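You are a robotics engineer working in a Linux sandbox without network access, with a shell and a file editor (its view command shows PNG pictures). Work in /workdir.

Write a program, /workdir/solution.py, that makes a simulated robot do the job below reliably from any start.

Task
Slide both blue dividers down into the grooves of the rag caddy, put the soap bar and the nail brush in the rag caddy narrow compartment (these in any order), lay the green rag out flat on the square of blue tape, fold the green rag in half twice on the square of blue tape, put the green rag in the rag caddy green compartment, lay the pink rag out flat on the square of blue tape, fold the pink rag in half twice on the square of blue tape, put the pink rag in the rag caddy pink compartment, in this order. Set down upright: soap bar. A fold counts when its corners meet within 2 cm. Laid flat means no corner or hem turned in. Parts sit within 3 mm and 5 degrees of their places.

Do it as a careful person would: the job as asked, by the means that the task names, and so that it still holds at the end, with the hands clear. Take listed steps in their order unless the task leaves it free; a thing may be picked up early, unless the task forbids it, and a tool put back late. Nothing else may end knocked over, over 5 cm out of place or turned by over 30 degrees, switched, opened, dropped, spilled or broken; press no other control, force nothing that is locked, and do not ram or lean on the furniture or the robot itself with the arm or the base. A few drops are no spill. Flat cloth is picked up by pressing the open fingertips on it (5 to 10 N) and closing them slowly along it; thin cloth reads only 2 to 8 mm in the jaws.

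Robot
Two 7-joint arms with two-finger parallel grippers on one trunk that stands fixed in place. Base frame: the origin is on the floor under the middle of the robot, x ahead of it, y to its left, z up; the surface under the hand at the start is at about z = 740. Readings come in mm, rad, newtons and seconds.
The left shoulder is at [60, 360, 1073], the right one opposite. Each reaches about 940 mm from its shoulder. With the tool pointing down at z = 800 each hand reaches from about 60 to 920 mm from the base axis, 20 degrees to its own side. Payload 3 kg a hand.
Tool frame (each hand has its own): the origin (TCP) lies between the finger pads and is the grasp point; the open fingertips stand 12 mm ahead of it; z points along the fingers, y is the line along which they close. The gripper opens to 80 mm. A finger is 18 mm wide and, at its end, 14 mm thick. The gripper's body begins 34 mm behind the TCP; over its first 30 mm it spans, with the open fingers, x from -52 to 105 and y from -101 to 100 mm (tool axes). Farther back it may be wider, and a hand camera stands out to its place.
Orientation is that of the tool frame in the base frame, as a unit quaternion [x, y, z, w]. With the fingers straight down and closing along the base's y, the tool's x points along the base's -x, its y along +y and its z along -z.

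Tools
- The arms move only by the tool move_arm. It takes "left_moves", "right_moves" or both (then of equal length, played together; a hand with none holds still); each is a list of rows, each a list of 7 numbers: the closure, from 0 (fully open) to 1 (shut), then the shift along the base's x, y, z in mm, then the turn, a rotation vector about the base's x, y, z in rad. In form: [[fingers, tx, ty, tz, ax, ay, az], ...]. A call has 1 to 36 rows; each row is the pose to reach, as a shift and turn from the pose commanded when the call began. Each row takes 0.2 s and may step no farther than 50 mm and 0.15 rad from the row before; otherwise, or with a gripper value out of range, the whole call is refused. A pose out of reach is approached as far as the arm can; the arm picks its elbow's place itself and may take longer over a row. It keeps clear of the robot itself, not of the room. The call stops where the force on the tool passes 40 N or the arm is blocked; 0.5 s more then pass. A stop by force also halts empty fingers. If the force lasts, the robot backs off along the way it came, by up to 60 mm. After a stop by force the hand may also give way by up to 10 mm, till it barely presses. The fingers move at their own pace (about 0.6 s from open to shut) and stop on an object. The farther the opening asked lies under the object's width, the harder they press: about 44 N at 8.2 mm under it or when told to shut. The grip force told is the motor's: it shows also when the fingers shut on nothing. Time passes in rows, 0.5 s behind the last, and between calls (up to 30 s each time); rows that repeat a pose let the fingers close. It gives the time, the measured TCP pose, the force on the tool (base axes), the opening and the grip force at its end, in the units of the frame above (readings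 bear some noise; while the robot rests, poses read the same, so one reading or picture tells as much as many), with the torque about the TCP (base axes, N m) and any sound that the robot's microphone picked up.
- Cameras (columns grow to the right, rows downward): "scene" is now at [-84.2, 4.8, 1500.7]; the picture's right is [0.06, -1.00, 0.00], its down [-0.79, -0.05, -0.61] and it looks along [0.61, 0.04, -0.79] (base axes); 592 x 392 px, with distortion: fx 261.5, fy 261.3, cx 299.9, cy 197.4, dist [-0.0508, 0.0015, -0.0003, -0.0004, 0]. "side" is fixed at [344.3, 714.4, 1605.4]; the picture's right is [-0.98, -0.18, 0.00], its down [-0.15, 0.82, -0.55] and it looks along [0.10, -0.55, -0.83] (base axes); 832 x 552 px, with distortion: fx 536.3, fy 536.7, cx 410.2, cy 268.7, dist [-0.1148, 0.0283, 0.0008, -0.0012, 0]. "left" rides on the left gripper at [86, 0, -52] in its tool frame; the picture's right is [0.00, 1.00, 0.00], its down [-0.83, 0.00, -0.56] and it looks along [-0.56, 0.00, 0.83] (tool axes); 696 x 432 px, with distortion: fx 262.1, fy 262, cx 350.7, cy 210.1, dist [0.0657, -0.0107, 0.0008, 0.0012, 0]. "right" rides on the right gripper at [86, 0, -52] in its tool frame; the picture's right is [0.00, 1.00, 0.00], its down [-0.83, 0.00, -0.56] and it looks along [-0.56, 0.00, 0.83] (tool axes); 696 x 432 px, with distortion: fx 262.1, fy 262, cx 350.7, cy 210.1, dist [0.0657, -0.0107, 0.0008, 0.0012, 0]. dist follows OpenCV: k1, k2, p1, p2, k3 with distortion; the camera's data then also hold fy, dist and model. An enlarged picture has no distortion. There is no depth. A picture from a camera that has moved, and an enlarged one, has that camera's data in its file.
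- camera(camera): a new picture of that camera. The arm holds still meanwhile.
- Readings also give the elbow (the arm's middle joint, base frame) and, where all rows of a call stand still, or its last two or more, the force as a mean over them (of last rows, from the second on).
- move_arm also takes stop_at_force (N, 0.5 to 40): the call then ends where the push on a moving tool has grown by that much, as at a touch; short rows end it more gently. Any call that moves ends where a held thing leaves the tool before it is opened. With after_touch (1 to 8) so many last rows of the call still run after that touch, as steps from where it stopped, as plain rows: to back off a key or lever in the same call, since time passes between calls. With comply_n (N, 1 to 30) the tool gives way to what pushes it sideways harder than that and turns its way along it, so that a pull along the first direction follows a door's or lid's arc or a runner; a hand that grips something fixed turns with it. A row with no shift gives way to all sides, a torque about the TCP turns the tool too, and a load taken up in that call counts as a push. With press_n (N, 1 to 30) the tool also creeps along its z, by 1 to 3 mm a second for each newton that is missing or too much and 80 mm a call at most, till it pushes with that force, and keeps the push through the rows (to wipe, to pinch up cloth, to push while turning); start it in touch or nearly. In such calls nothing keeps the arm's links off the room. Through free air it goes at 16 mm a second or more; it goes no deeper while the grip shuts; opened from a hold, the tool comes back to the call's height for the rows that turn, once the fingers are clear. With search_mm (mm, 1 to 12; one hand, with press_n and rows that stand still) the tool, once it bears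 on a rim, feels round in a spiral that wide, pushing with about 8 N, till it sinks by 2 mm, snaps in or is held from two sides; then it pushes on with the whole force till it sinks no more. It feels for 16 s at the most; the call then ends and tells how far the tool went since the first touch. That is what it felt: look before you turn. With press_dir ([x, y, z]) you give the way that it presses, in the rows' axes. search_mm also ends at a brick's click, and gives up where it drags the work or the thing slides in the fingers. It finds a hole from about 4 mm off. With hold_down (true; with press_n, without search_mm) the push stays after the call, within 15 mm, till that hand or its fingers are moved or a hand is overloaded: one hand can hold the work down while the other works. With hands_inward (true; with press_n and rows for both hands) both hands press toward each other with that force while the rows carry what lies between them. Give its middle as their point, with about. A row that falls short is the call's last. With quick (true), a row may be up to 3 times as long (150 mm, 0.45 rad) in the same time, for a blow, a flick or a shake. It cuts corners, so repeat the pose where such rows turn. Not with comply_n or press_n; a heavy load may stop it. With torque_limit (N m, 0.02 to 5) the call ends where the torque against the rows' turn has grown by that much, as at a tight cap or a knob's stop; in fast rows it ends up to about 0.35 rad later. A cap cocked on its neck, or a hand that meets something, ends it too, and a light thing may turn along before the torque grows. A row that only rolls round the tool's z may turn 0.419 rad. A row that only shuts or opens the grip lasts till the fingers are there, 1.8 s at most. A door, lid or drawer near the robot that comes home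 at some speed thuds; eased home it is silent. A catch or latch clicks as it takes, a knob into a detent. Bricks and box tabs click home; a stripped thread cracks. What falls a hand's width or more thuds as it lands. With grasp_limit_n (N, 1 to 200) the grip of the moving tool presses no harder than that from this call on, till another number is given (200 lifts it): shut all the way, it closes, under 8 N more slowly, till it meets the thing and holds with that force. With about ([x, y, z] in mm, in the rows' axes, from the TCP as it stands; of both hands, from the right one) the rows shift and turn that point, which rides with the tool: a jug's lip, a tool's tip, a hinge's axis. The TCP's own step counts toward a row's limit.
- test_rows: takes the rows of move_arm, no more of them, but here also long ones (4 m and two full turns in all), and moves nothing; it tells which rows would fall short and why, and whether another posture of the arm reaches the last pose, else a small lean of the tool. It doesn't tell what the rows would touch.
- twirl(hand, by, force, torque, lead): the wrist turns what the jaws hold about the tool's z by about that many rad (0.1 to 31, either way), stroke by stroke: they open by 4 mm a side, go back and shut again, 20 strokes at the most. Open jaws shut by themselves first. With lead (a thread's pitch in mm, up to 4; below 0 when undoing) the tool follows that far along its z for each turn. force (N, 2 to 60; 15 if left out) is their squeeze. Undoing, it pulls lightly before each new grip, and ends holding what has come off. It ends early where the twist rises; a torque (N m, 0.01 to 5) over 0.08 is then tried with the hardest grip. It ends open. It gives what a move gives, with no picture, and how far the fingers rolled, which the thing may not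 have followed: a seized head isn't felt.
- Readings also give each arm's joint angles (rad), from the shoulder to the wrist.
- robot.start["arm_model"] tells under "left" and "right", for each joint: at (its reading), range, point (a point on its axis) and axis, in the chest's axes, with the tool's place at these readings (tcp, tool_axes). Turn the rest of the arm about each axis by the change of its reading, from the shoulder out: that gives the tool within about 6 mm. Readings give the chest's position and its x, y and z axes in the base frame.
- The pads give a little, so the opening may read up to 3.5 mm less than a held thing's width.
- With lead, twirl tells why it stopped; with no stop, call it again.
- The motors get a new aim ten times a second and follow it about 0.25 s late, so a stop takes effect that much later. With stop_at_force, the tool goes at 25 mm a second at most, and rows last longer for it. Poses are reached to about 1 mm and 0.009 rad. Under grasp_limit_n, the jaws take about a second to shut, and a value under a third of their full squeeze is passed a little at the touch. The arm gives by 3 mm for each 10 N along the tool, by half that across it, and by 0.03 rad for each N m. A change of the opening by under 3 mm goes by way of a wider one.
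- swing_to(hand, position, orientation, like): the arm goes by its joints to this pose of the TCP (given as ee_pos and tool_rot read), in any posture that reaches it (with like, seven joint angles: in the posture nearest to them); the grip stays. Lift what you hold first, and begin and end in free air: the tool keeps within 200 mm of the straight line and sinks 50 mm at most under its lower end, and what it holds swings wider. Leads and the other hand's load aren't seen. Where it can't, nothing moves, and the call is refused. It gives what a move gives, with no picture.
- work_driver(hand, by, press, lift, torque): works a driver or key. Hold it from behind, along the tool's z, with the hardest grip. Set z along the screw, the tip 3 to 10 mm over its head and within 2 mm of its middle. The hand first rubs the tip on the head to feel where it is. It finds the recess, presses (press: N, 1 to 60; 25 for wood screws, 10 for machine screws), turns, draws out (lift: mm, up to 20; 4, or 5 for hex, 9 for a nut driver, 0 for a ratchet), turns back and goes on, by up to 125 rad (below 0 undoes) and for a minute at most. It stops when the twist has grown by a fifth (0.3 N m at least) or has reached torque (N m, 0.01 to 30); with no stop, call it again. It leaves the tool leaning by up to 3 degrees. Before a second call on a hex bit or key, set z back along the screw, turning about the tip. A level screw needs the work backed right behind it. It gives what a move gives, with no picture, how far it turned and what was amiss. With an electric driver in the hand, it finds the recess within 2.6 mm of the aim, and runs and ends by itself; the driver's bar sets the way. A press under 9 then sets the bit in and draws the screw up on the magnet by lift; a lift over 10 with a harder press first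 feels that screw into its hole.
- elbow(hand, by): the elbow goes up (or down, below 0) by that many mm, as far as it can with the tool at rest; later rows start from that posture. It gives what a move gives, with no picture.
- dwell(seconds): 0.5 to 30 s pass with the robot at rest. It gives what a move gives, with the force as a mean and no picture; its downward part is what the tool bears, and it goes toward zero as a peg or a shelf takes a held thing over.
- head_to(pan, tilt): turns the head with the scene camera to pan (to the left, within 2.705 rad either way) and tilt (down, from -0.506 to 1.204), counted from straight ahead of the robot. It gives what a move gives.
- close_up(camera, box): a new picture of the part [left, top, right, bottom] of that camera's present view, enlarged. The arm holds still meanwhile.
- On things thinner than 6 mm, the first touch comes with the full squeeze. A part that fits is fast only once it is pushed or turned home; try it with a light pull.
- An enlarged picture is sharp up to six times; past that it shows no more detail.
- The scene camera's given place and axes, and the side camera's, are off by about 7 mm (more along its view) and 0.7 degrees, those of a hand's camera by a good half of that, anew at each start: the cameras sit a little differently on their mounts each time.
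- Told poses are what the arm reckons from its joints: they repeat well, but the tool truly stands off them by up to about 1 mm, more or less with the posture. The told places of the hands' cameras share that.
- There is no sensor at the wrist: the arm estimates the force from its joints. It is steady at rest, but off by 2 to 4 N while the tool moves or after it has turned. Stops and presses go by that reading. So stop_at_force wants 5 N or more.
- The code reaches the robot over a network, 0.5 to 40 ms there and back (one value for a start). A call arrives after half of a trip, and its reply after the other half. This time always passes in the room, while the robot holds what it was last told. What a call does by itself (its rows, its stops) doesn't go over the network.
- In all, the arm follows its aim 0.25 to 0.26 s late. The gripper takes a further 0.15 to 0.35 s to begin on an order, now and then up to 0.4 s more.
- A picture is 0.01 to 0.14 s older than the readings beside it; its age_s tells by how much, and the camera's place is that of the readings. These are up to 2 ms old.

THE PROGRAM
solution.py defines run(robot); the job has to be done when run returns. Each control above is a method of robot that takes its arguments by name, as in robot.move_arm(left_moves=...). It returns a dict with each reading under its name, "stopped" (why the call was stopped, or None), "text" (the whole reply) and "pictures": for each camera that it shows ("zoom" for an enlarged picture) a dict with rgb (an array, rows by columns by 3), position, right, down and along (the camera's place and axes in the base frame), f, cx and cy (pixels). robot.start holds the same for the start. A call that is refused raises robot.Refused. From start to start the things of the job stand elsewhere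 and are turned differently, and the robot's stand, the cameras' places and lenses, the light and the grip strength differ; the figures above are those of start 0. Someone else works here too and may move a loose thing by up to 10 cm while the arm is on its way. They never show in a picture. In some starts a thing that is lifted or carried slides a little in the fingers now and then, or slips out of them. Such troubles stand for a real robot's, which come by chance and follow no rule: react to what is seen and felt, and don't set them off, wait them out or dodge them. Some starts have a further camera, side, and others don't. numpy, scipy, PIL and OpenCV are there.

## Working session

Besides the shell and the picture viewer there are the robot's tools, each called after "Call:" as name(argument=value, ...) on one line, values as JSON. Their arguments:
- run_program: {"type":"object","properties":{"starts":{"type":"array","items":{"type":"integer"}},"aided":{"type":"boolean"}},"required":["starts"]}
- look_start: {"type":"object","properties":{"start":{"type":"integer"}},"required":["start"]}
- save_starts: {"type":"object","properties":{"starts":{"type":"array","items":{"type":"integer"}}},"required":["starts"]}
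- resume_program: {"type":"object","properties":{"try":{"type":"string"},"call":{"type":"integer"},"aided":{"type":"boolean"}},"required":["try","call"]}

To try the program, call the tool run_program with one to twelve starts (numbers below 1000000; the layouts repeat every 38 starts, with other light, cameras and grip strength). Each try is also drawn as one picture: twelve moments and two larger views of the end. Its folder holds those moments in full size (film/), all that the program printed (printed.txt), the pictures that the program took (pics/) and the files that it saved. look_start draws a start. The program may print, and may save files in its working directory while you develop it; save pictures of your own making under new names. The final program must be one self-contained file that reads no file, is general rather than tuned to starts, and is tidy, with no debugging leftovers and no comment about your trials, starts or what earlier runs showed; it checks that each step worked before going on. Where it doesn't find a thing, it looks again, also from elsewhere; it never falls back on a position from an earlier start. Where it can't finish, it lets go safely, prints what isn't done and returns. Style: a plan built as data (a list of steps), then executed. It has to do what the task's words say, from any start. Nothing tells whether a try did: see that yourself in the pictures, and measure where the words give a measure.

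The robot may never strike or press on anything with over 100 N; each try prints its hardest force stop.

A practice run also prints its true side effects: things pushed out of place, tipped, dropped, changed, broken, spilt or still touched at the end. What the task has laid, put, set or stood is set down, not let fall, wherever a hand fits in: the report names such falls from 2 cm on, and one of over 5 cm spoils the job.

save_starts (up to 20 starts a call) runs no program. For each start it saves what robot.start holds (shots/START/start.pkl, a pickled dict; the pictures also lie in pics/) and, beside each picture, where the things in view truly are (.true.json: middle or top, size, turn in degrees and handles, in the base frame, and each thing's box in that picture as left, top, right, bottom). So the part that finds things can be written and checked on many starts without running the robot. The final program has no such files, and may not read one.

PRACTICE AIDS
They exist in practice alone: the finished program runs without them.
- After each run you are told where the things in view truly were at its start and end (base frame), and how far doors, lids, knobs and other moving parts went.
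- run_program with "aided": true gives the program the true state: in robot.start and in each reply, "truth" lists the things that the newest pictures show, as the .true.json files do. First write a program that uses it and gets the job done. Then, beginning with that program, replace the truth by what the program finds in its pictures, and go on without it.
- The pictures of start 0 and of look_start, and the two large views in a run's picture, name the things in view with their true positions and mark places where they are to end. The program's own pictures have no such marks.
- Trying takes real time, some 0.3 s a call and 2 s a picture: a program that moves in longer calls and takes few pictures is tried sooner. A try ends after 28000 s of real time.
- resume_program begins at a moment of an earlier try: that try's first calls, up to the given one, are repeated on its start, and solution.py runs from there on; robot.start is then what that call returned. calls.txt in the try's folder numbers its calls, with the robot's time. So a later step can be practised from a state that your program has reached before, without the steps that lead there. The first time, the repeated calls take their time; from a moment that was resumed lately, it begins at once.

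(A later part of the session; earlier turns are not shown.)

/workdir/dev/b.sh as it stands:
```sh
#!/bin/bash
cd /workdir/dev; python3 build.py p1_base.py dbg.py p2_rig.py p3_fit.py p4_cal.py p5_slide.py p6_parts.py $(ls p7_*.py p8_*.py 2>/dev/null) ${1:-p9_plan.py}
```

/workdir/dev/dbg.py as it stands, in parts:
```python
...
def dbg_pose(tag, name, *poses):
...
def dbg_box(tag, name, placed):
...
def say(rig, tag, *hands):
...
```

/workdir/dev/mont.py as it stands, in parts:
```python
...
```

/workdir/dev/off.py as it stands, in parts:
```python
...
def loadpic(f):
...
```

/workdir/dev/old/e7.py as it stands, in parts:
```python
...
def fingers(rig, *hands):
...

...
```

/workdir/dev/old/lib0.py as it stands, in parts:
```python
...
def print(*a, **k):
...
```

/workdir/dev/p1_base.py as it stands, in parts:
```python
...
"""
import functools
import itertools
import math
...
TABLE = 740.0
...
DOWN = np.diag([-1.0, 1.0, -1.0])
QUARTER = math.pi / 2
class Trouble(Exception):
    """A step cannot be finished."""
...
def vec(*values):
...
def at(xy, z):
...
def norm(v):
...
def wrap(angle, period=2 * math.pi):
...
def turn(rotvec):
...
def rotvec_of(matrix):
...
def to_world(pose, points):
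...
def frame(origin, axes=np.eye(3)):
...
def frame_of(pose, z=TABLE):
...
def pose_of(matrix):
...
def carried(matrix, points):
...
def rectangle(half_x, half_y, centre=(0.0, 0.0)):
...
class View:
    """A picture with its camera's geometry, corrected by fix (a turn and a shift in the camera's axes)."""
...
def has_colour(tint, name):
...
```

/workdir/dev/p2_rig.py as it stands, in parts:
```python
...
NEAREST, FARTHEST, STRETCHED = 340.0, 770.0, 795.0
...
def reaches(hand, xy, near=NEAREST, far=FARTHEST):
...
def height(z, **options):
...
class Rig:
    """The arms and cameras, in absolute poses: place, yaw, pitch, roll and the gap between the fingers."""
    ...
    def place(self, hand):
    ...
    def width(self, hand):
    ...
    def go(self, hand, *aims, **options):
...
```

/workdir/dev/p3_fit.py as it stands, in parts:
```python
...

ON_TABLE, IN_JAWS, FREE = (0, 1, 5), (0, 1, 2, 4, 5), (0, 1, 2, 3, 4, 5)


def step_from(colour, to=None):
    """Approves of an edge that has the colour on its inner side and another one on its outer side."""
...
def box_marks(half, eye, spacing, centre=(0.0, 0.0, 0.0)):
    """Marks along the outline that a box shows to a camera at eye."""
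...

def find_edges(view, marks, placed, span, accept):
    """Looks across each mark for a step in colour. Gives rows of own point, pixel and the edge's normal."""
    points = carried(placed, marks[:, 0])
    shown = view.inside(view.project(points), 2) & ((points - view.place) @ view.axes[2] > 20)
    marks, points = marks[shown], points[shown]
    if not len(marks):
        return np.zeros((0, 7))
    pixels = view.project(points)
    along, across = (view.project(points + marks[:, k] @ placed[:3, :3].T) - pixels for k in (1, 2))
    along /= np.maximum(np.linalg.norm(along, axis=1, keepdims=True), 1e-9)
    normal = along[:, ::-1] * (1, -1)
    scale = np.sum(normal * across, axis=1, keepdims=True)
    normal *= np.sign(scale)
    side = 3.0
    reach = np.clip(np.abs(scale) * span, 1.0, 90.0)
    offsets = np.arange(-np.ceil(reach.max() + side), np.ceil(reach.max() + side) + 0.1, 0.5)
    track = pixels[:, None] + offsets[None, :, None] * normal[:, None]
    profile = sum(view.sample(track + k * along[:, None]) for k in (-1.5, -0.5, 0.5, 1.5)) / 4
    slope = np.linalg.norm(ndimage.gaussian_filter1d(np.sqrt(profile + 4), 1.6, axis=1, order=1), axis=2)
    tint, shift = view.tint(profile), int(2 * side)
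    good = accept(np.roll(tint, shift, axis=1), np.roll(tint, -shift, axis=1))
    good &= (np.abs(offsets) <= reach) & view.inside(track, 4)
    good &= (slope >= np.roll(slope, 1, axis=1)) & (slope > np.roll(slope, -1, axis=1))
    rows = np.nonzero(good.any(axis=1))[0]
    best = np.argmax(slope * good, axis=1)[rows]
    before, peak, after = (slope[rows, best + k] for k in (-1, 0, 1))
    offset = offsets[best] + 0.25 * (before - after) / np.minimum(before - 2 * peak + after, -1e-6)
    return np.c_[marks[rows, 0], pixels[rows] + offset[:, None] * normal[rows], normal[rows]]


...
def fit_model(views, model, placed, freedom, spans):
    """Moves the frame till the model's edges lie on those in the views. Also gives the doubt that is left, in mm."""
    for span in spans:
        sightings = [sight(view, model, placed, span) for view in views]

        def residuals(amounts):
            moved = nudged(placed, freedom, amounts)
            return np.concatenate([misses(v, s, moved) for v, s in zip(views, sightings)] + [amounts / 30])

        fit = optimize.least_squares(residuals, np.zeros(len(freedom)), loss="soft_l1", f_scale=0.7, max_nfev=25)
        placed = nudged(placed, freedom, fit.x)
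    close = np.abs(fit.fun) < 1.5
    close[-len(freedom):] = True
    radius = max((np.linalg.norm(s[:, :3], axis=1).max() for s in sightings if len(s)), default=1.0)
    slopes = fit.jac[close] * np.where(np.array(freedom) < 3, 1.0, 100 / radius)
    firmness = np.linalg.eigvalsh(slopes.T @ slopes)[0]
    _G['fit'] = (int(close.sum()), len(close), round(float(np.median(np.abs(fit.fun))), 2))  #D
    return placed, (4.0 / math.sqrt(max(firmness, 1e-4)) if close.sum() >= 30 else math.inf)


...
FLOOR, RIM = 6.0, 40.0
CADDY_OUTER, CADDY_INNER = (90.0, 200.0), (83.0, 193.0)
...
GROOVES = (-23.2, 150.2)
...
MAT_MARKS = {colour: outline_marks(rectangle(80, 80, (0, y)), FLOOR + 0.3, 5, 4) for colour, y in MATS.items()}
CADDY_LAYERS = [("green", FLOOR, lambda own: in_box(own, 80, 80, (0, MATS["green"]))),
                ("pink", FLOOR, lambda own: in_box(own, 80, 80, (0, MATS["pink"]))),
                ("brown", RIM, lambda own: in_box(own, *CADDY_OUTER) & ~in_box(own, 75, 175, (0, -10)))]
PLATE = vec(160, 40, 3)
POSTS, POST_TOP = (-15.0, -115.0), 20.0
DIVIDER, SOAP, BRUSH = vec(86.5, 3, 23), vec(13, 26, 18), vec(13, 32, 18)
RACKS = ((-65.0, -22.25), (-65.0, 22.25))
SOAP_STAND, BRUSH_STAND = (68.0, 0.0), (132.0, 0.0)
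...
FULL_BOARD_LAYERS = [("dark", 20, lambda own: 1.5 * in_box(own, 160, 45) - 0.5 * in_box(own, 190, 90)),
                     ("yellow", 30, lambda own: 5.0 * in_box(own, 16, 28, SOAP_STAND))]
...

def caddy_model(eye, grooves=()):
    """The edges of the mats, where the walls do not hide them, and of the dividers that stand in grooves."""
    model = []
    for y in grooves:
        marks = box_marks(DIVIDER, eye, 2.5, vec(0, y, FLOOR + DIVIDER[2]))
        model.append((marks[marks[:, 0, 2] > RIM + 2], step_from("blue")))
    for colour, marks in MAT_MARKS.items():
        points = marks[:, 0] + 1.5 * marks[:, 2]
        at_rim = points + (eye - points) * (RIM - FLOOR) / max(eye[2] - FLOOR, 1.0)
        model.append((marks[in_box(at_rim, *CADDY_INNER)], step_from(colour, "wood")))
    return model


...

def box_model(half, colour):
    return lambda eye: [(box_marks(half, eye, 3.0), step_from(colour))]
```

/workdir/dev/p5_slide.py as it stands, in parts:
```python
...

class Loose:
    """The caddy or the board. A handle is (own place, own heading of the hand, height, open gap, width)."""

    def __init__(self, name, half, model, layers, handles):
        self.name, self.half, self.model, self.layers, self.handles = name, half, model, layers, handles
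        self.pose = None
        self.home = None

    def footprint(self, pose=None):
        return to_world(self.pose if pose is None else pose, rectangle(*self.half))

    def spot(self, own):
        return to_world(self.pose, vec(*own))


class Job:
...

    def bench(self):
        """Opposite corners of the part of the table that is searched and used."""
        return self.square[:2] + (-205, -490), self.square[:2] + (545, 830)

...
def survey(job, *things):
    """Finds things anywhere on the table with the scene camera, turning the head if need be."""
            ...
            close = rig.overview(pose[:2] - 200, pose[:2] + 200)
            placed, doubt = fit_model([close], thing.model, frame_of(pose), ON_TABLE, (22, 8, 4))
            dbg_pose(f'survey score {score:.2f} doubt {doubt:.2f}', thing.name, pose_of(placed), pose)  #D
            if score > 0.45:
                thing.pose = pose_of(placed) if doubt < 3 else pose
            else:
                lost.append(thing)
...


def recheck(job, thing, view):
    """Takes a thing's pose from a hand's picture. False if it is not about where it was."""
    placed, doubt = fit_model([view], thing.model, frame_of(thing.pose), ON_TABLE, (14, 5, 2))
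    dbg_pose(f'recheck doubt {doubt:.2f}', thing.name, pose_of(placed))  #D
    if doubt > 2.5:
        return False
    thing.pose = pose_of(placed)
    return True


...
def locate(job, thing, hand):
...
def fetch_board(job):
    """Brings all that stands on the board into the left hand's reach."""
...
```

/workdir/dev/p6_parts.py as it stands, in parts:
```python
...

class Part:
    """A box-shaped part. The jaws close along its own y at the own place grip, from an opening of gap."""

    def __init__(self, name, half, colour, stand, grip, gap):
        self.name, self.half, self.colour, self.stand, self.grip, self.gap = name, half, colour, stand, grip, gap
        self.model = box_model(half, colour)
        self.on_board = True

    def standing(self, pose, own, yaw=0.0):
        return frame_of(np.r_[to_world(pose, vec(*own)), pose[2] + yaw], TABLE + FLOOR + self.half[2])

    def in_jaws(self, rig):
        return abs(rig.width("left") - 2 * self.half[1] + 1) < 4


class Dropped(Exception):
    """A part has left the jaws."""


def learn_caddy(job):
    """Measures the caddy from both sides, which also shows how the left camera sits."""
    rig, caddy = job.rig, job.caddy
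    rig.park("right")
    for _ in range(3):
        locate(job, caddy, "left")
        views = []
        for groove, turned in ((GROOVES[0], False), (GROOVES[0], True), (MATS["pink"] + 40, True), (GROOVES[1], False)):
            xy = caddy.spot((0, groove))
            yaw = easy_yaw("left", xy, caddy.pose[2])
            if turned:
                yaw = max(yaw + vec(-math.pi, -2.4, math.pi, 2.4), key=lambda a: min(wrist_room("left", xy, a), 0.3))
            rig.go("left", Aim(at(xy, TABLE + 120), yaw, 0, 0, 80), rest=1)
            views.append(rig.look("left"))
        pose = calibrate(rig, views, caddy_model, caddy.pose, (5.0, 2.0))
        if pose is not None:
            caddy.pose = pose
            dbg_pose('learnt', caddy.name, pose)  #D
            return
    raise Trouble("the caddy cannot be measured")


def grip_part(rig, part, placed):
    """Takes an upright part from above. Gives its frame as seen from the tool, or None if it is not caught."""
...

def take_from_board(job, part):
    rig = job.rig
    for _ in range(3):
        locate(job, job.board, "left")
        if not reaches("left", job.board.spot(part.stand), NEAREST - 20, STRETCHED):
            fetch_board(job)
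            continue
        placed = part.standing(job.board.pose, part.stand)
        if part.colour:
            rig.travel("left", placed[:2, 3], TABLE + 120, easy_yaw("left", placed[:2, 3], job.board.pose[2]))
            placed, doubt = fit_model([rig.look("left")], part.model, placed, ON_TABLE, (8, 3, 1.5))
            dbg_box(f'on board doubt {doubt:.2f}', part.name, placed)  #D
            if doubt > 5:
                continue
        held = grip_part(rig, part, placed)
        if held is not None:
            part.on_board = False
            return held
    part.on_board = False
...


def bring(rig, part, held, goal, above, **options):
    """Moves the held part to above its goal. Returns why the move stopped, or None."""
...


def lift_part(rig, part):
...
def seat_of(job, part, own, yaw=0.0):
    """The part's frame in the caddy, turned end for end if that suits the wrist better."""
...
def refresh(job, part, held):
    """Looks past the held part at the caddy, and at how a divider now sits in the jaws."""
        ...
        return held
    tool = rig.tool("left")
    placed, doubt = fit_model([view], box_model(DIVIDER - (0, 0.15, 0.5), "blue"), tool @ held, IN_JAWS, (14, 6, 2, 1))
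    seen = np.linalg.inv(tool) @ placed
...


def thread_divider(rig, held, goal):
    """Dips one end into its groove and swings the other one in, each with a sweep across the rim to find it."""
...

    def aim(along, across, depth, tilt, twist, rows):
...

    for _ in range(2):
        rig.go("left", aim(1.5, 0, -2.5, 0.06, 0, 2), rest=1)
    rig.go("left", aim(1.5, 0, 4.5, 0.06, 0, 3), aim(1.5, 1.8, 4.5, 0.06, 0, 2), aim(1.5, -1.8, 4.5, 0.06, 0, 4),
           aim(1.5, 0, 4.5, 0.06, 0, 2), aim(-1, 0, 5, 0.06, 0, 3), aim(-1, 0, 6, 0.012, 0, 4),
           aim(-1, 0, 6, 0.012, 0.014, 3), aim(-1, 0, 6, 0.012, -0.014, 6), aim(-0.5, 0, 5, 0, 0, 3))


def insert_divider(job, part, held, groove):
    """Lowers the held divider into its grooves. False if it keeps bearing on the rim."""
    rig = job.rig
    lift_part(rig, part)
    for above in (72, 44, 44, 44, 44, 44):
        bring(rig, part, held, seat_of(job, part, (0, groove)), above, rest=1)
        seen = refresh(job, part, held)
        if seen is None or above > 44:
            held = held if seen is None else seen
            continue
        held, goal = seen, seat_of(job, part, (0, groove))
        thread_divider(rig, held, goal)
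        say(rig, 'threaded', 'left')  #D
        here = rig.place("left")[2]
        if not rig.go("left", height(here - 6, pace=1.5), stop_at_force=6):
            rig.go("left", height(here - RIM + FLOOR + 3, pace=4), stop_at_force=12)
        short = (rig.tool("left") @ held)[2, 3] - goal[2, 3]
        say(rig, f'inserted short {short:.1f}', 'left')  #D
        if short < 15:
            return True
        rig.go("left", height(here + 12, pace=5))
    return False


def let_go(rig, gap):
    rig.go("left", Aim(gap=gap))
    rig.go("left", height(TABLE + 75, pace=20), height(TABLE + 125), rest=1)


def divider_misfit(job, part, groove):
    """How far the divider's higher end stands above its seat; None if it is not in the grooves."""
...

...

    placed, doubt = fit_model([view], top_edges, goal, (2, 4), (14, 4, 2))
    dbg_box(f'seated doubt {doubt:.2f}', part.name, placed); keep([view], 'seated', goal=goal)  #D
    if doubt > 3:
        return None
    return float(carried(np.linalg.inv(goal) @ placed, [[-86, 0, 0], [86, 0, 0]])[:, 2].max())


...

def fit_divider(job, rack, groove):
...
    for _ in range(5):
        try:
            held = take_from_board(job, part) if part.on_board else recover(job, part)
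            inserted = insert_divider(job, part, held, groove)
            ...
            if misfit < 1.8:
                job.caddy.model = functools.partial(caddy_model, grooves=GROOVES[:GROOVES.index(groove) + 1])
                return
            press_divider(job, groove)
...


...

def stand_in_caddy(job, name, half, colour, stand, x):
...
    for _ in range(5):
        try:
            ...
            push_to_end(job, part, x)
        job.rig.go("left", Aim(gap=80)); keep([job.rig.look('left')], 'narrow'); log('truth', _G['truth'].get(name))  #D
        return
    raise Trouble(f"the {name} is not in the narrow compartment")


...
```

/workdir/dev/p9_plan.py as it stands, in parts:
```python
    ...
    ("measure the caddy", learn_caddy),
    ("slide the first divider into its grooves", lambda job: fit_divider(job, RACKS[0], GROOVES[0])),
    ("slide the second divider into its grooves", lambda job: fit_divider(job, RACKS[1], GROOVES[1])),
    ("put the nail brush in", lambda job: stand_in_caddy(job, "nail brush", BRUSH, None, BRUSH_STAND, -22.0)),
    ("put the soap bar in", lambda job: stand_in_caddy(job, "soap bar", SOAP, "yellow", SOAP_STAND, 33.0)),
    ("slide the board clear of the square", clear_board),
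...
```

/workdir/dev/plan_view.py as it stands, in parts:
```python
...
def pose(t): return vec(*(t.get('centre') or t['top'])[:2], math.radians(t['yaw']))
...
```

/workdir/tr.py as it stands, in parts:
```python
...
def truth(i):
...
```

```bash
cd /workdir
grep -E "recheck|in jaws|on board|calib" runs/032_start4/log.txt | sed -n '6,22p' | cut -c1-190; cd runs/032_start4; python3 - <<'E'
import pickle, numpy as np, cv2,glob
fs=sorted(glob.glob('k*_jaws.pkl'))+sorted(glob.glob('k*_seated.pkl'))[:1]
print(fs)
ims=[pickle.load(open(f,'rb'))[0]['rgb'][...,::-1] for f in fs[1:5]]
cv2.imwrite('/tmp/m.png',np.vstack([np.hstack(ims[:2]),np.hstack(ims[2:])]))
E
```

```text
78s c38 recheck doubt 1.08 rag caddy (225, 225, 0.12) [ 2.9 -0.7 -0.4]
92s c46 calib [600.3 376.2] 174.58 n [212, 226, 190, 159] med 0.147 ('left', [-0.17, 0.13, 0.39], [-2.4, -5.1, -4.6])
97s c48 recheck doubt 1.14 divider board (96, 98, 0.22) [  7.  -11.8  -0.2]
100s c50 on board doubt 0.90 divider (118, 121, 0.2) [ 669.9 -108.   769. ] tilt 0.0 err [  4.9 -10.    0. ] true tilt 0
110s c56 recheck doubt 0.97 rag caddy (182, 182, 0.12) [ 1.6 -1.  -0.4]
110s c56 in jaws doubt 2.29 [-3.8  0.5  8.4] [0.  0.4 0.1] divider (112, 112, 0.15) [590.5 400.7 843. ] tilt 0.4 err [-1.5  0.7  1. ] true tilt 0
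111s c58 recheck doubt 1.00 rag caddy (154, 154, 0.09) [ 1.3 -0.9 -0.4]
111s c58 in jaws doubt 2.28 [-3.5  0.3  8.5] [0.  0.5 0.1] divider (112, 112, 0.17) [602.2 398.9 812.5] tilt 0.3 err [-0.8  0.9  1.5] true tilt 0
125s c66 recheck doubt 1.06 rag caddy (147, 148, 0.11) [ 1.9 -1.1  0.4]
125s c66 in jaws doubt 2.32 [-4.8  0.3  6.3] [ 0.  -7.9  0.1] divider (102, 102, 0.15) [603.7 398.8 815.4] tilt 8.5 err [-1.3  0.8  2.4] true tilt 9
139s c74 recheck doubt 1.39 rag caddy (145, 164, 0.37) [-1.2 -0.6  0.2]
139s c74 in jaws doubt 3.86 [-3.9  0.6 11.9] [-0.  -7.3  0.3] divider (84, 103, 0.67) [604.5 399.4 807.1] tilt 0.7 err [-3.5  1.4 -4.9] true tilt 9
155s c83 recheck doubt 1.23 rag caddy (158, 158, 0.23) [ 0.7 -1.   0.4]
173s c94 recheck doubt 1.05 rag caddy (167, 167, 0.16) [ 0.5 -1.   0.4]
192s c105 recheck doubt 1.03 rag caddy (165, 165, 0.15) [ 0.8 -0.8  0.4]
213s c119 recheck doubt 1.16 rag caddy (188, 188, 0.11) [ 0.8 -0.8  0.5]
218s c121 recheck doubt 1.15 divider board (96, 97, 0.19) [ 5.8 -9.3  0. ]
['k01_jaws.pkl', 'k02_jaws.pkl', 'k03_jaws.pkl', 'k04_jaws.pkl', 'k05_seated.pkl']
```

View /tmp/m.png

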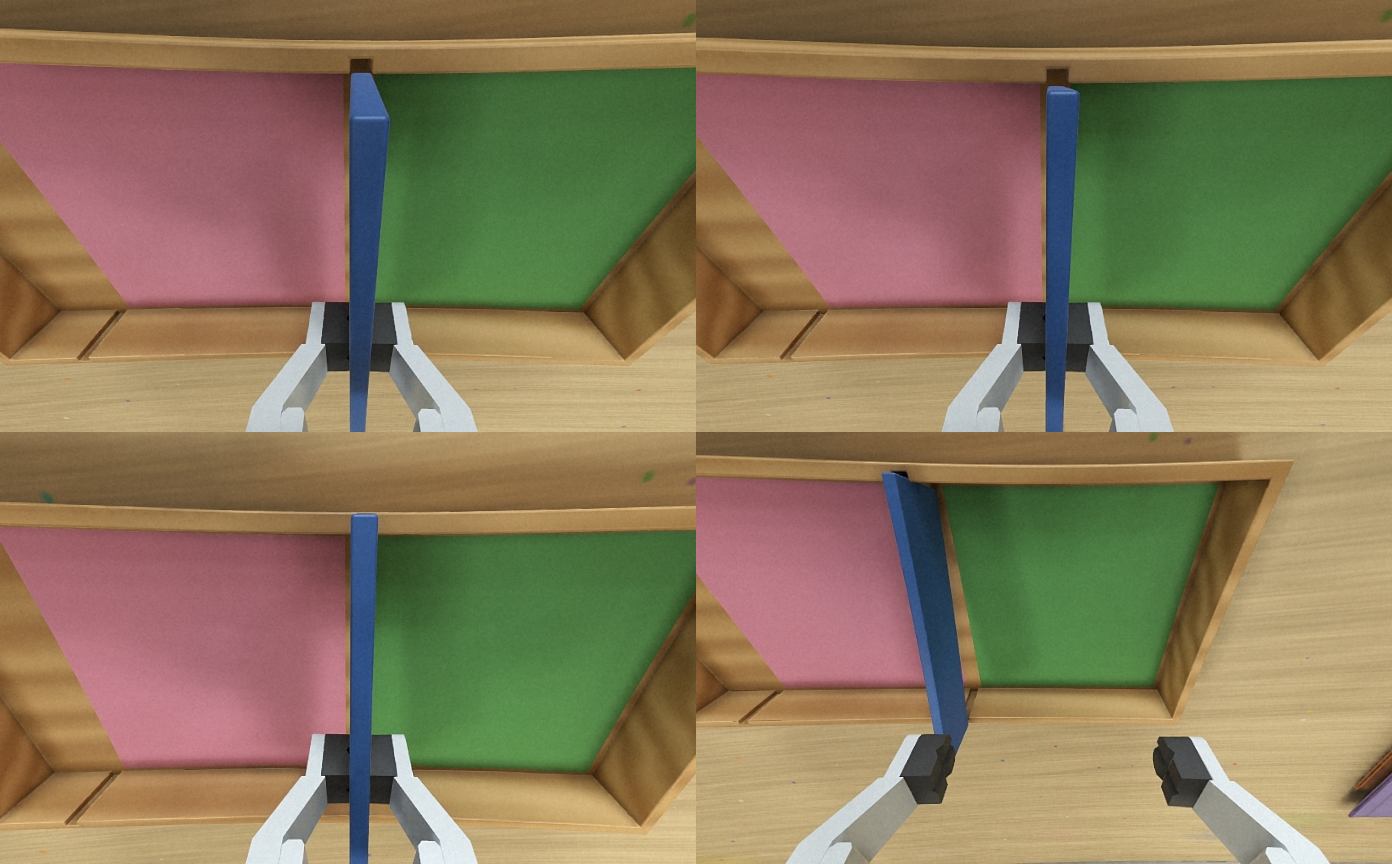

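```bash
cd /workdir/runs/032_start4; ls pics/*_left.png | tr '\n' ' '; cat /workdir/dev/off.py; cat pics/056_left.json 2>/dev/null | head -30; grep "c4[6-9]\|c50" log.txt | cut -c1-150
```

```text
pics/000_left.png pics/002_left.png pics/006_left.png pics/009_left.png pics/019_left.png pics/030_left.png pics/048_left.png pics/051_left.png pics/054_left.png pics/056_left.png pics/059_left.png pics/062_left.png pics/064_left.png pics/072_left.png pics/074_left.png pics/083_left.png pics/093_left.png pics/104_left.png pics/117_left.png pics/130_left.png pics/146_left.png pics/148_left.png import sys,json,glob,pickle,os,time
sys.path.insert(0,'/workdir'); sys.path.insert(0,'/workdir/dev')
import numpy as np,cv2
from tr import truth
from mont import mont
def loadpic(f):
    p=json.load(open(f[:-4]+'.json')); p['rgb']=cv2.imread(f)[...,::-1].copy(); return p
def start(i): return pickle.load(open(f'/workdir/shots/{i}/start.pkl','rb'))
def topimg(top): return np.ascontiguousarray(np.clip(top.rgb*top.seen[...,None],0,255).astype(np.uint8)[::-1,::-1,::-1])
def toppx(top,P):
    c=top.cells(P); return np.stack([top.seen.shape[1]-1-c[...,1],top.seen.shape[0]-1-c[...,0]],-1)
{"position": [678.0, 264.7, 911.2], "right": [-0.0937, -0.9956, -0.0031], "down": [-0.8237, 0.0758, 0.562], "along": [-0.5593, 0.0553, -0.8271], "f": 262.1, "cx": 350.7, "cy": 210.1, "fy": 262.0, "dist": [0.0657, -0.0107, 0.0008, 0.0012, 0], "model": "radial", "age_s": 0.045}92s c46 calib [600.3 376.2] 174.58 n [212, 226, 190, 159] med 0.147 ('left', [-0.17, 0.13, 0.39], [-2.4, -5.1, -4.6])
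92s c46 learnt rag caddy (225, 225, 0.12) [ 1.3 -0.8 -0.4]
92s c46 ===== slide the first divider into its grooves
97s c48 recheck doubt 1.14 divider board (96, 98, 0.22) [  7.  -11.8  -0.2]
100s c50 on board doubt 0.90 divider (118, 121, 0.2) [ 669.9 -108.   769. ] tilt 0.0 err [  4.9 -10.    0. ] true tilt 0
```

```bash
cd /workdir/runs/032_start4; python3 - <<'E'
import cv2,numpy as np,json
a=[cv2.imread(f'pics/{n}_left.png') for n in ('062','064')]
for n in ('062','064'): print(json.load(open(f'pics/{n}_left.json')))
cv2.imwrite('/tmp/m.png',np.hstack(a))
E
grep "c3[0-9]" log.txt | cut -c1-150
```

```text
{'position': [715.3, -8.7, 961.8], 'right': [0.3891, -0.9211, -0.0045], 'down': [-0.7624, -0.3248, 0.5597], 'along': [-0.517, -0.2143, -0.8288], 'f': 262.1, 'cx': 350.7, 'cy': 210.1, 'fy': 262.0, 'dist': [0.0657, -0.0107, 0.0008, 0.0012, 0], 'model': 'radial', 'age_s': 0.054}
{'position': [640.3, -29.7, 911.4], 'right': [0.929, 0.3703, 0.0072], 'down': [0.3021, -0.7688, 0.5636], 'along': [0.2142, -0.5214, -0.826], 'f': 262.1, 'cx': 350.7, 'cy': 210.1, 'fy': 262.0, 'dist': [0.0657, -0.0107, 0.0008, 0.0012, 0], 'model': 'radial', 'age_s': 0.05}
57s c30 slide grip | r p[ 844.8 -120.8  764.6] y111.7 F[ 1.2 -2.5  4.3] w67.3
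66s c31 slid | r p[625.1 -61.1 764.8] y111.6 F[ 0.9 -1.1  2.9] w67.3
73s c35 recheck doubt 2.38 divider board (63, 92, 1.06) [ 2.5 -1.8  1.1]
73s c35 ===== measure the caddy
78s c38 recheck doubt 1.08 rag caddy (225, 225, 0.12) [ 2.9 -0.7 -0.4]
```

View /tmp/m.png

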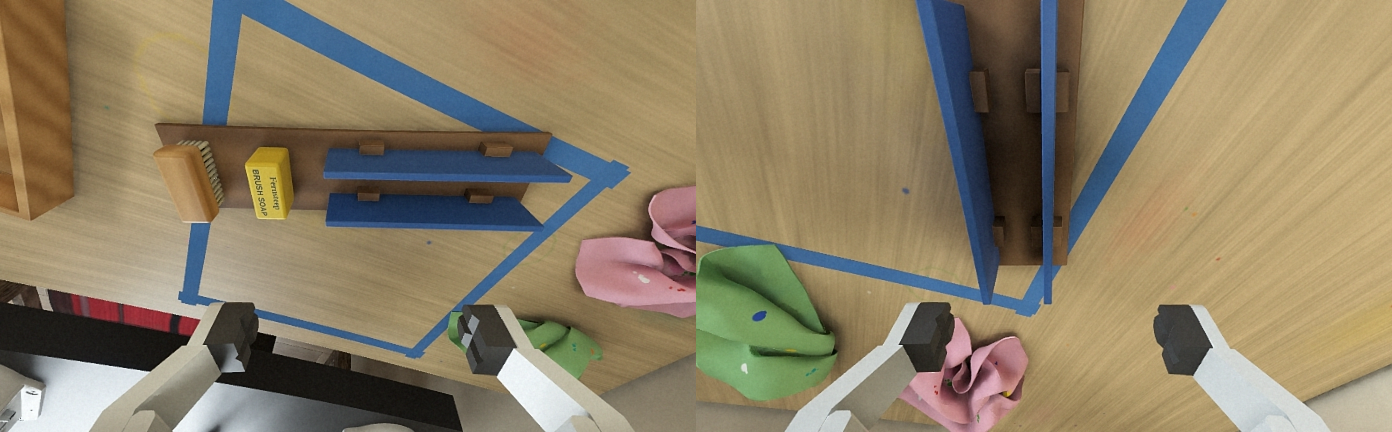

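```bash
cd /workdir/dev; python3 - <<'E'
s=open('p3_fit.py').read()
s=s.replace('''ON_TABLE, IN_JAWS, FREE = (0, 1, 5), (0, 1, 2, 4, 5), (0, 1, 2, 3, 4, 5)
''','''ON_TABLE, IN_JAWS, FREE = (0, 1, 5), (0, 1, 2, 4, 5), (0, 1, 2, 3, 4, 5)
Fit = collections.namedtuple("Fit", "frame doubt support")
''')
s=s.replace('''def find_edges(''','''def unhidden(marks, eye, boxes):
    """The marks that none of the boxes, each a half size and a centre, hides from the eye."""
    for half, centre in boxes:
        ways = eye - marks[:, 0] + 1e-9
        shares = np.sort([(centre + side * (half + 2) - marks[:, 0]) / ways for side in (-1, 1)], axis=0)
        marks = marks[shares[1].min(axis=1) < np.maximum(shares[0].max(axis=1), 0)]
    return marks


def find_edges(''')
s=s.replace('''    """Moves the frame till the model's edges lie on those in the views. Also gives the doubt that is left, in mm."""''','''    """Moves the frame till the model's edges lie on those in the views.

    The fit's doubt is in mm; its support is the count of marks that lie on an edge."""''')
s=s.replace("    return placed, (4.0 / math.sqrt(max(firmness, 1e-4)) if close.sum() >= 30 else math.inf)","    return Fit(placed, 4.0 / math.sqrt(max(firmness, 1e-4)) if close.sum() >= 30 else math.inf, int(close.sum()))")
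a=s.index("def caddy_model"); b=s.index("def box_model")
s=s[:a]+'''def caddy_model(eye):
    """The edges of the mats; where a wall hides one, the rim's edge against the mat."""
    model = []
    for colour, marks in MAT_MARKS.items():
        marks = marks.copy()
        at_rim = marks[:, 0] + (eye - marks[:, 0]) * (RIM - FLOOR) / max(eye[2] - FLOOR, 1.0)
        beyond = np.abs(at_rim[:, :2]) > CADDY_INNER
        behind_wall = np.any(beyond & (at_rim[:, :2] * marks[:, 2, :2] > 0), axis=1)
        marks[behind_wall, 0] = np.clip(at_rim, at(np.negative(CADDY_INNER), RIM), at(CADDY_INNER, RIM))[behind_wall]
        model.append((marks[beyond.sum(axis=1) == behind_wall], step_from(colour, "wood")))
    return model


def board_model(eye):
    def darker(inner, outer):
        table = has_colour(outer, "wood") & (outer[..., 2] > inner[..., 2] + 0.2)
        return has_colour(inner, "wood") & (table | has_colour(outer, "blue"))

    return [(box_marks(PLATE, eye, 4.0, vec(0, 0, PLATE[2])), darker)]


'''+s[b:]
open('p3_fit.py','w').write(s)
s=open('p1_base.py').read()
s=s.replace("import functools\n","import collections\n")
open('p1_base.py','w').write(s)

s=open('p5_slide.py').read()
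a=s.index("class Loose:"); b=s.index("    def bench(self):")
s=s[:a]+'''class Part:
    """A box-shaped part. The jaws close along its own y at the own place grip, from an opening of gap."""

    def __init__(self, name, half, colour, stand, grip, gap):
        self.name, self.half, self.colour, self.stand, self.grip, self.gap = name, half, colour, stand, grip, gap
        self.model = box_model(half, colour)

    def standing(self, pose, own, yaw=0.0):
        return frame_of(np.r_[to_world(pose, vec(*own)), pose[2] + yaw], TABLE + FLOOR + self.half[2])

    def in_jaws(self, rig):
        return abs(rig.width("left") - 2 * self.half[1] + 1) < 4


class Loose:
    """The caddy or the board, with the parts that stand on it and show above the height lip.

    A handle is (own place, own heading of the hand, height, open gap, width)."""

    def __init__(self, name, half, bare_model, layers, lip, handles):
        self.name, self.half, self.bare_model, self.layers = name, half, bare_model, layers
        self.lip, self.handles = lip, handles
        self.load = {}
        self.pose = None
        self.home = None

    def footprint(self, pose=None):
        return to_world(self.pose if pose is None else pose, rectangle(*self.half))

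    def spot(self, own):
        return to_world(self.pose, vec(*own))

    def model(self, eye):
        boxes = {part: (part.half, at(own, FLOOR + part.half[2])) for part, own in self.load.items()}
        model = [(unhidden(marks, eye, boxes.values()), accept) for marks, accept in self.bare_model(eye)]
        for part, (half, centre) in boxes.items():
            if part.colour:
                marks = unhidden(box_marks(half, eye, 3.5, centre), eye, [boxes[p] for p in boxes if p is not part])
                model.append((marks[marks[:, 0, 2] > self.lip], step_from(part.colour)))
        return model


class Job:
    def __init__(self, robot):
        self.rig = Rig(robot)
        self.square = None
        self.caddy = Loose("rag caddy", CADDY_OUTER, caddy_model, CADDY_LAYERS, RIM + 2,
                           [((x, y), QUARTER, RIM - 1, 38, 7) for y in (20, -110) for x in (-86.5, 86.5)])
        self.board = Loose("divider board", PLATE[:2], board_model, FULL_BOARD_LAYERS, POST_TOP,
                           [((x, 0), 0.0, POST_TOP + 2, 80, 66) for x in POSTS])
        self.dividers = [Part("divider", DIVIDER, "blue", rack, vec(-16, 0, 10), 26.0) for rack in RACKS]
        self.soap = Part("soap bar", SOAP, "yellow", SOAP_STAND, vec(0, 0, 8), 80.0)
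        self.brush = Part("nail brush", BRUSH, None, BRUSH_STAND, vec(0, 0, 8), 80.0)
        self.board.load = {part: part.stand for part in self.dividers + [self.soap, self.brush]}
        self.rags = {}

'''+s[b:]
s=s.replace('''            placed, doubt = fit_model([close], thing.model, frame_of(pose), ON_TABLE, (22, 8, 4))
            dbg_pose(f'survey score {score:.2f} doubt {doubt:.2f}', thing.name, pose_of(placed), pose)  #D
            if score > 0.45:
                thing.pose = pose_of(placed) if doubt < 3 else pose
''','''            fit = fit_model([close], thing.model, frame_of(pose), ON_TABLE, (22, 8, 4))
            dbg_pose(f'survey score {score:.2f} doubt {fit.doubt:.2f}', thing.name, pose_of(fit.frame), pose)  #D
            if score > 0.45:
                thing.pose = pose_of(fit.frame) if fit.doubt < 3 else pose
''')
s=s.replace('''    placed, doubt = fit_model([view], thing.model, frame_of(thing.pose), ON_TABLE, (14, 5, 2))
    dbg_pose(f'recheck doubt {doubt:.2f}', thing.name, pose_of(placed))  #D
    if doubt > 2.5:
        return False
    thing.pose = pose_of(placed)
''','''    fit = fit_model([view], thing.model, frame_of(thing.pose), ON_TABLE, (14, 5, 2))
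    dbg_pose(f'recheck doubt {fit.doubt:.2f}', thing.name, pose_of(fit.frame))  #D
    if fit.doubt > 2.5:
        return False
    thing.pose = pose_of(fit.frame)
''')
open('p5_slide.py','w').write(s)

s=open('p6_parts.py').read()
a=s.index("class Part:"); b=s.index("class Dropped")
s=s[:a]+s[b:]
a=s.index("def take_from_board"); b=s.index("def bring")
s=s[:a]+'''def take_from_board(job, part):
    rig = job.rig
    for _ in range(3):
        locate(job, job.board, "left")
        if not reaches("left", job.board.spot(part.stand), NEAREST - 20, STRETCHED):
            fetch_board(job)
            continue
        placed = part.standing(job.board.pose, part.stand)
        dbg_box('on board', part.name, placed)  #D
        held = grip_part(rig, part, placed)
        if held is not None:
            del job.board.load[part]
            return held
    del job.board.load[part]
    raise Dropped


'''+s[b:]
a=s.index('''    tool = rig.tool("left")
    placed, doubt'''); b=s.index("def thread_divider")
s=s[:a]+'''    tool, model = rig.tool("left"), box_model(DIVIDER - (0, 0.15, 0.5), "blue")
    fits = [fit_model([view], model, tool @ frame((0, 0, 0), turn([0, tilt, 0])) @ held, IN_JAWS, (12, 5, 2, 1))
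            for tilt in (0, -0.2, 0.2)]
    fit = max(fits, key=lambda fit: fit.support * (fit.doubt < 12))
    seen = np.linalg.inv(tool) @ fit.frame
    dbg_box(f'in jaws doubt {fit.doubt:.2f} {[f.support for f in fits]} {seen[:3, 3]} {np.degrees(rotvec_of(DOWN @ seen[:3, :3]))}', part.name, fit.frame); keep([view], 'jaws', tool=tool, held=held)  #D
    return seen if fit.doubt < 12 else held


'''+s[b:]
a=s.index("    for _ in range(2):\n        rig.go(\"left\", aim(1.5"); b=s.index("def let_go")
s=s[:a]+'''    for _ in range(2):
        rig.go("left", aim(1.3, 0, -2.5, 0.06, 0, 2), rest=1)
    rig.go("left", aim(1.3, 0, 4.5, 0.06, 0, 3), aim(1.3, 1.8, 4.5, 0.06, 0, 2), aim(1.3, -1.8, 4.5, 0.06, 0, 4),
           aim(1.3, 0, 4.5, 0.06, 0, 2), aim(-2, 0, 5, 0.06, 0, 3), aim(-2, 0, 6, 0.012, 0, 4),
           aim(-2, 0, 6, 0.012, 0.02, 3), aim(-2, 0, 6, 0.012, -0.02, 6), aim(-1.5, 0, 6, 0.006, 0, 3))


def heights_of_ends(placed):
    """How far the ends of a divider stand above the caddy's floor."""
    return carried(placed, DIVIDER * [[-1, 0, -1], [1, 0, -1]])[:, 2] - TABLE - FLOOR


def insert_divider(job, part, held, groove):
    """Lowers the held divider into its grooves. False if it keeps bearing on the rim."""
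    rig = job.rig
    lift_part(rig, part)
    for above in (72, 44, 44, 44, 44, 44):
        bring(rig, part, held, seat_of(job, part, (0, groove)), above, rest=1)
        seen = refresh(job, part, held)
        held = held if seen is None else seen
        if seen is None or above > 44:
            continue
        thread_divider(rig, held, seat_of(job, part, (0, groove)))
        say(rig, f"threaded {rig.reading['left_torque']}", 'left')  #D
        here = rig.place("left")[2]
        if not rig.go("left", height(here - 8, pace=1.5), stop_at_force=6):
            rig.go("left", height(here - RIM + FLOOR + 4, pace=4), stop_at_force=12)
        seen = refresh(job, part, held)
        held = held if seen is None else seen
        say(rig, f'inserted ends {heights_of_ends(rig.tool("left") @ held)}', 'left')  #D
        if not part.in_jaws(rig) or heights_of_ends(rig.tool("left") @ held).max() < 20:
            return True
        rig.go("left", height(rig.place("left")[2] + 44 - heights_of_ends(rig.tool("left") @ held).min(), pace=6))
    return False


'''+s[b:]
s=s.replace('''    placed, doubt = fit_model([view], top_edges, goal, (2, 4), (14, 4, 2))
    dbg_box(f'seated doubt {doubt:.2f}', part.name, placed); keep([view], 'seated', goal=goal)  #D
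    if doubt > 3:
        return None
    return float(carried(np.linalg.inv(goal) @ placed, [[-86, 0, 0], [86, 0, 0]])[:, 2].max())
''','''    fit = fit_model([view], top_edges, goal, (2, 4), (14, 4, 2))
    dbg_box(f'seated doubt {fit.doubt:.2f}', part.name, fit.frame); keep([view], 'seated', goal=goal)  #D
    misfit = heights_of_ends(fit.frame).max()
    return misfit if fit.doubt < 3 and misfit < 28 else None
''')
s=s.replace('''def fit_divider(job, rack, groove):
    part = Part("divider", DIVIDER, "blue", rack, vec(-16, 0, 10), 26.0)
''','''def fit_divider(job, index):
    part, groove = job.dividers[index], GROOVES[index]
''')
s=s.replace("if part.on_board else","if part in job.board.load else")
s=s.replace("                job.caddy.model = functools.partial(caddy_model, grooves=GROOVES[:GROOVES.index(groove) + 1])\n","                job.caddy.load[part] = (0, groove)\n")
s=s.replace('''def stand_in_caddy(job, name, half, colour, stand, x):
    part = Part(name, half, colour, stand, vec(0, 0, 8), 80.0)
''','''def stand_in_caddy(job, part, x):
''')
s=s.replace("_G['truth'].get(name))  #D","_G['truth'].get(part.name))  #D").replace('raise Trouble(f"the {name} is not','raise Trouble(f"the {part.name} is not')
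open('p6_parts.py','w').write(s)
s=open('p9_plan.py').read()
s=s.replace("fit_divider(job, RACKS[0], GROOVES[0])","fit_divider(job, 0)").replace("fit_divider(job, RACKS[1], GROOVES[1])","fit_divider(job, 1)")
s=s.replace('stand_in_caddy(job, "nail brush", BRUSH, None, BRUSH_STAND, -22.0)','stand_in_caddy(job, job.brush, -22.0)').replace('stand_in_caddy(job, "soap bar", SOAP, "yellow", SOAP_STAND, 33.0)','stand_in_caddy(job, job.soap, 33.0)')
open('p9_plan.py','w').write(s)
E
./b.sh
cat > offv.py <<'E'
from off import *
import math
_G={}
for f in ('p1_base','p2_rig','p3_fit','p4_cal','p5_slide','p6_parts'): exec(open(f'/workdir/dev/{f}.py').read())
np.set_printoptions(precision=1,suppress=True,linewidth=200)
def loadviews(f):
    out=[]
    for d in pickle.load(open(f,'rb')):
        v=View(dict(d['view'],rgb=d['rgb']),d.get('camera','x'),np.zeros(6),d['wood']); v.truth=d.get('truth'); out.append(v)
    return out
def tpose(t): return vec(*(t.get('centre') or t['top'])[:2], math.radians(t['yaw']))
def dp(a,b): return np.r_[a[:2]-b[:2],math.degrees(wrap(a[2]-b[2]))]
G=_G
log=print
def runview(run,name):
    st=pickle.load(open(f'/workdir/runs/{run}/states.pkl','rb')); st=st[max(st)]
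    cam='scene' if 'zoom' in name else name.split('_')[1]
    return View(loadpic(f'/workdir/runs/{run}/pics/{name}.png'),cam,np.array(st['fix'][cam]),np.array(st['wood'][cam]))
def bare_job():
    global Rig
    keep=Rig; Rig=lambda r:None
    j=Job(None); Rig=keep
    return j
E
cat > t_b.py <<'E'
from offv import *
job=bare_job()
v=runview('032_start4','062_left')
t=vec(620.5,-46.3,math.radians(111.7))
for d in ((2,-2,0.02),(8,-10,0),(-6,9,-0.03)):
    f=fit_model([v],job.board.model,frame_of(t+d),ON_TABLE,(14,5,2)); print(dp(pose_of(f.frame),t),f.doubt,G['fit'])
for k in ('k01','k02','k03','k04'):
    raw=pickle.load(open(f'/workdir/runs/032_start4/{k}_jaws.pkl','rb')); v=loadviews(f'/workdir/runs/032_start4/{k}_jaws.pkl')[0]
    t=tpose(v.truth['rag caddy'])
    f=fit_model([v],job.caddy.model,frame_of(t+(1,1,0)),ON_TABLE,(14,5,2)); print(k,dp(pose_of(f.frame),t),f.doubt,G['fit'])
    tool,held=raw[0]['tool'],raw[0]['held']
    fits=[fit_model([v],box_model(DIVIDER-(0,.15,.5),'blue'),tool@frame((0,0,0),turn([0,a,0]))@held,IN_JAWS,(12,5,2,1)) for a in (0,-.2,.2)]
    tt=min(v.truth['dividers'],key=lambda t:norm(t['centre']-tool[:3,3]))
    for f in fits: print('    ',f.support,round(f.doubt,1),f.frame[:3,3]-tt['centre'],heights_of_ends(f.frame),tt['tilt'])
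E
python3 t_b.py
```

```text
1336 lines
[1.7 1.2 0.3] 0.5886657980481492 (267, 273, 0.51)
[1.7 1.2 0.3] 0.588731456942206 (267, 273, 0.51)
[1.7 1.2 0.3] 0.588796976011194 (267, 273, 0.51)
k01 [-1.1 -0.7 -0.5] 0.453745771180806 (250, 265, 0.19)
     112 2.3 [-1.5  0.7  1. ] [74.4 73.5] 0
     112 2.3 [-1.5  0.7  1. ] [74.5 73.5] 0
     112 2.3 [-1.5  0.7  1. ] [74.4 73.6] 0
k02 [-1.  -0.7 -0.4] 0.45051514958054745 (204, 218, 0.15)
     112 2.3 [-0.8  0.9  1.5] [43.6 43.4] 0
     110 2.2 [-0.8  0.9  1.6] [43.6 43.5] 0
     112 2.3 [-0.8  1.   1.5] [43.6 43.4] 0
k03 [-0.9 -0.8  0.3] 0.5073855980482873 (222, 225, 0.17)
     102 2.3 [-1.3  0.8  2.4] [33.9 59.4] 9
     102 2.3 [-1.3  0.8  2.4] [33.9 59.4] 9
     100 2.3 [-1.3  0.8  2.5] [34.  59.5] 9
k04 [-1.9 -0.6  0.5] 0.5589421594038434 (230, 236, 0.26)
     84 3.9 [-3.5  1.4 -4.9] [39.1 37. ] 9
     74 10.5 [-1.4  0.9  2.2] [32.6 58.3] 9
     82 8.0 [-1.5  1.   1.7] [33.  56.8] 9
```

```bash
cd /workdir/dev; python3 - <<'E'
s=open('p3_fit.py').read()
s=s.replace("its support is the count of marks that lie on an edge.","its support counts the marks that lie on their edges against those that do not.")
s=s.replace("    return Fit(placed, 4.0 / math.sqrt(max(firmness, 1e-4)) if close.sum() >= 30 else math.inf, int(close.sum()))",
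"""    doubt = 4.0 / math.sqrt(max(firmness, 1e-4)) if close.sum() >= 30 else math.inf
    return Fit(placed, doubt, float(np.sum(1 - np.minimum(np.abs(fit.fun), 3) / 1.5)))""")
open('p3_fit.py','w').write(s)
s=open('p6_parts.py').read()
s=s.replace("{[f.support for f in fits]}","{[round(f.support) for f in fits]}")
open('p6_parts.py','w').write(s)
E
python3 t_b.py | tail -8; ./b.sh
cat > /workdir/dev/sum.py <<'E'
import sys,re,glob
pat=sys.argv[2] if len(sys.argv)>2 else r'TROUBLE|Traceback|Error|LOST|TEXT|misfit|inserted|set short|done|STOP'
for d in sorted(glob.glob(f'/workdir/runs/{sys.argv[1]}_start*'),key=lambda d:int(d.split('start')[1])):
    print('##',d.split('/')[-1])
    for l in open(d+'/log.txt'):
        if re.search(pat,l) and 'changed by as much' not in l: print('  ',l.rstrip()[:int(sys.argv[3]) if len(sys.argv)>3 else 110])
E
```

```text
k03 [-0.9 -0.8  0.3] 0.5073855980482873 (222, 225, 0.17)
     87.6169892425307 2.3 [-1.3  0.8  2.4] [33.9 59.4] 9
     87.52022263717883 2.3 [-1.3  0.8  2.4] [33.9 59.4] 9
     85.74798834745448 2.3 [-1.3  0.8  2.5] [34.  59.5] 9
k04 [-1.9 -0.6  0.5] 0.5589421594038434 (230, 236, 0.26)
     43.81310333507011 3.9 [-3.5  1.4 -4.9] [39.1 37. ] 9
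     66.81424771420737 10.5 [-1.4  0.9  2.2] [32.6 58.3] 9
     72.3898057596845 8.0 [-1.5  1.   1.7] [33.  56.8] 9
1337 lines
```

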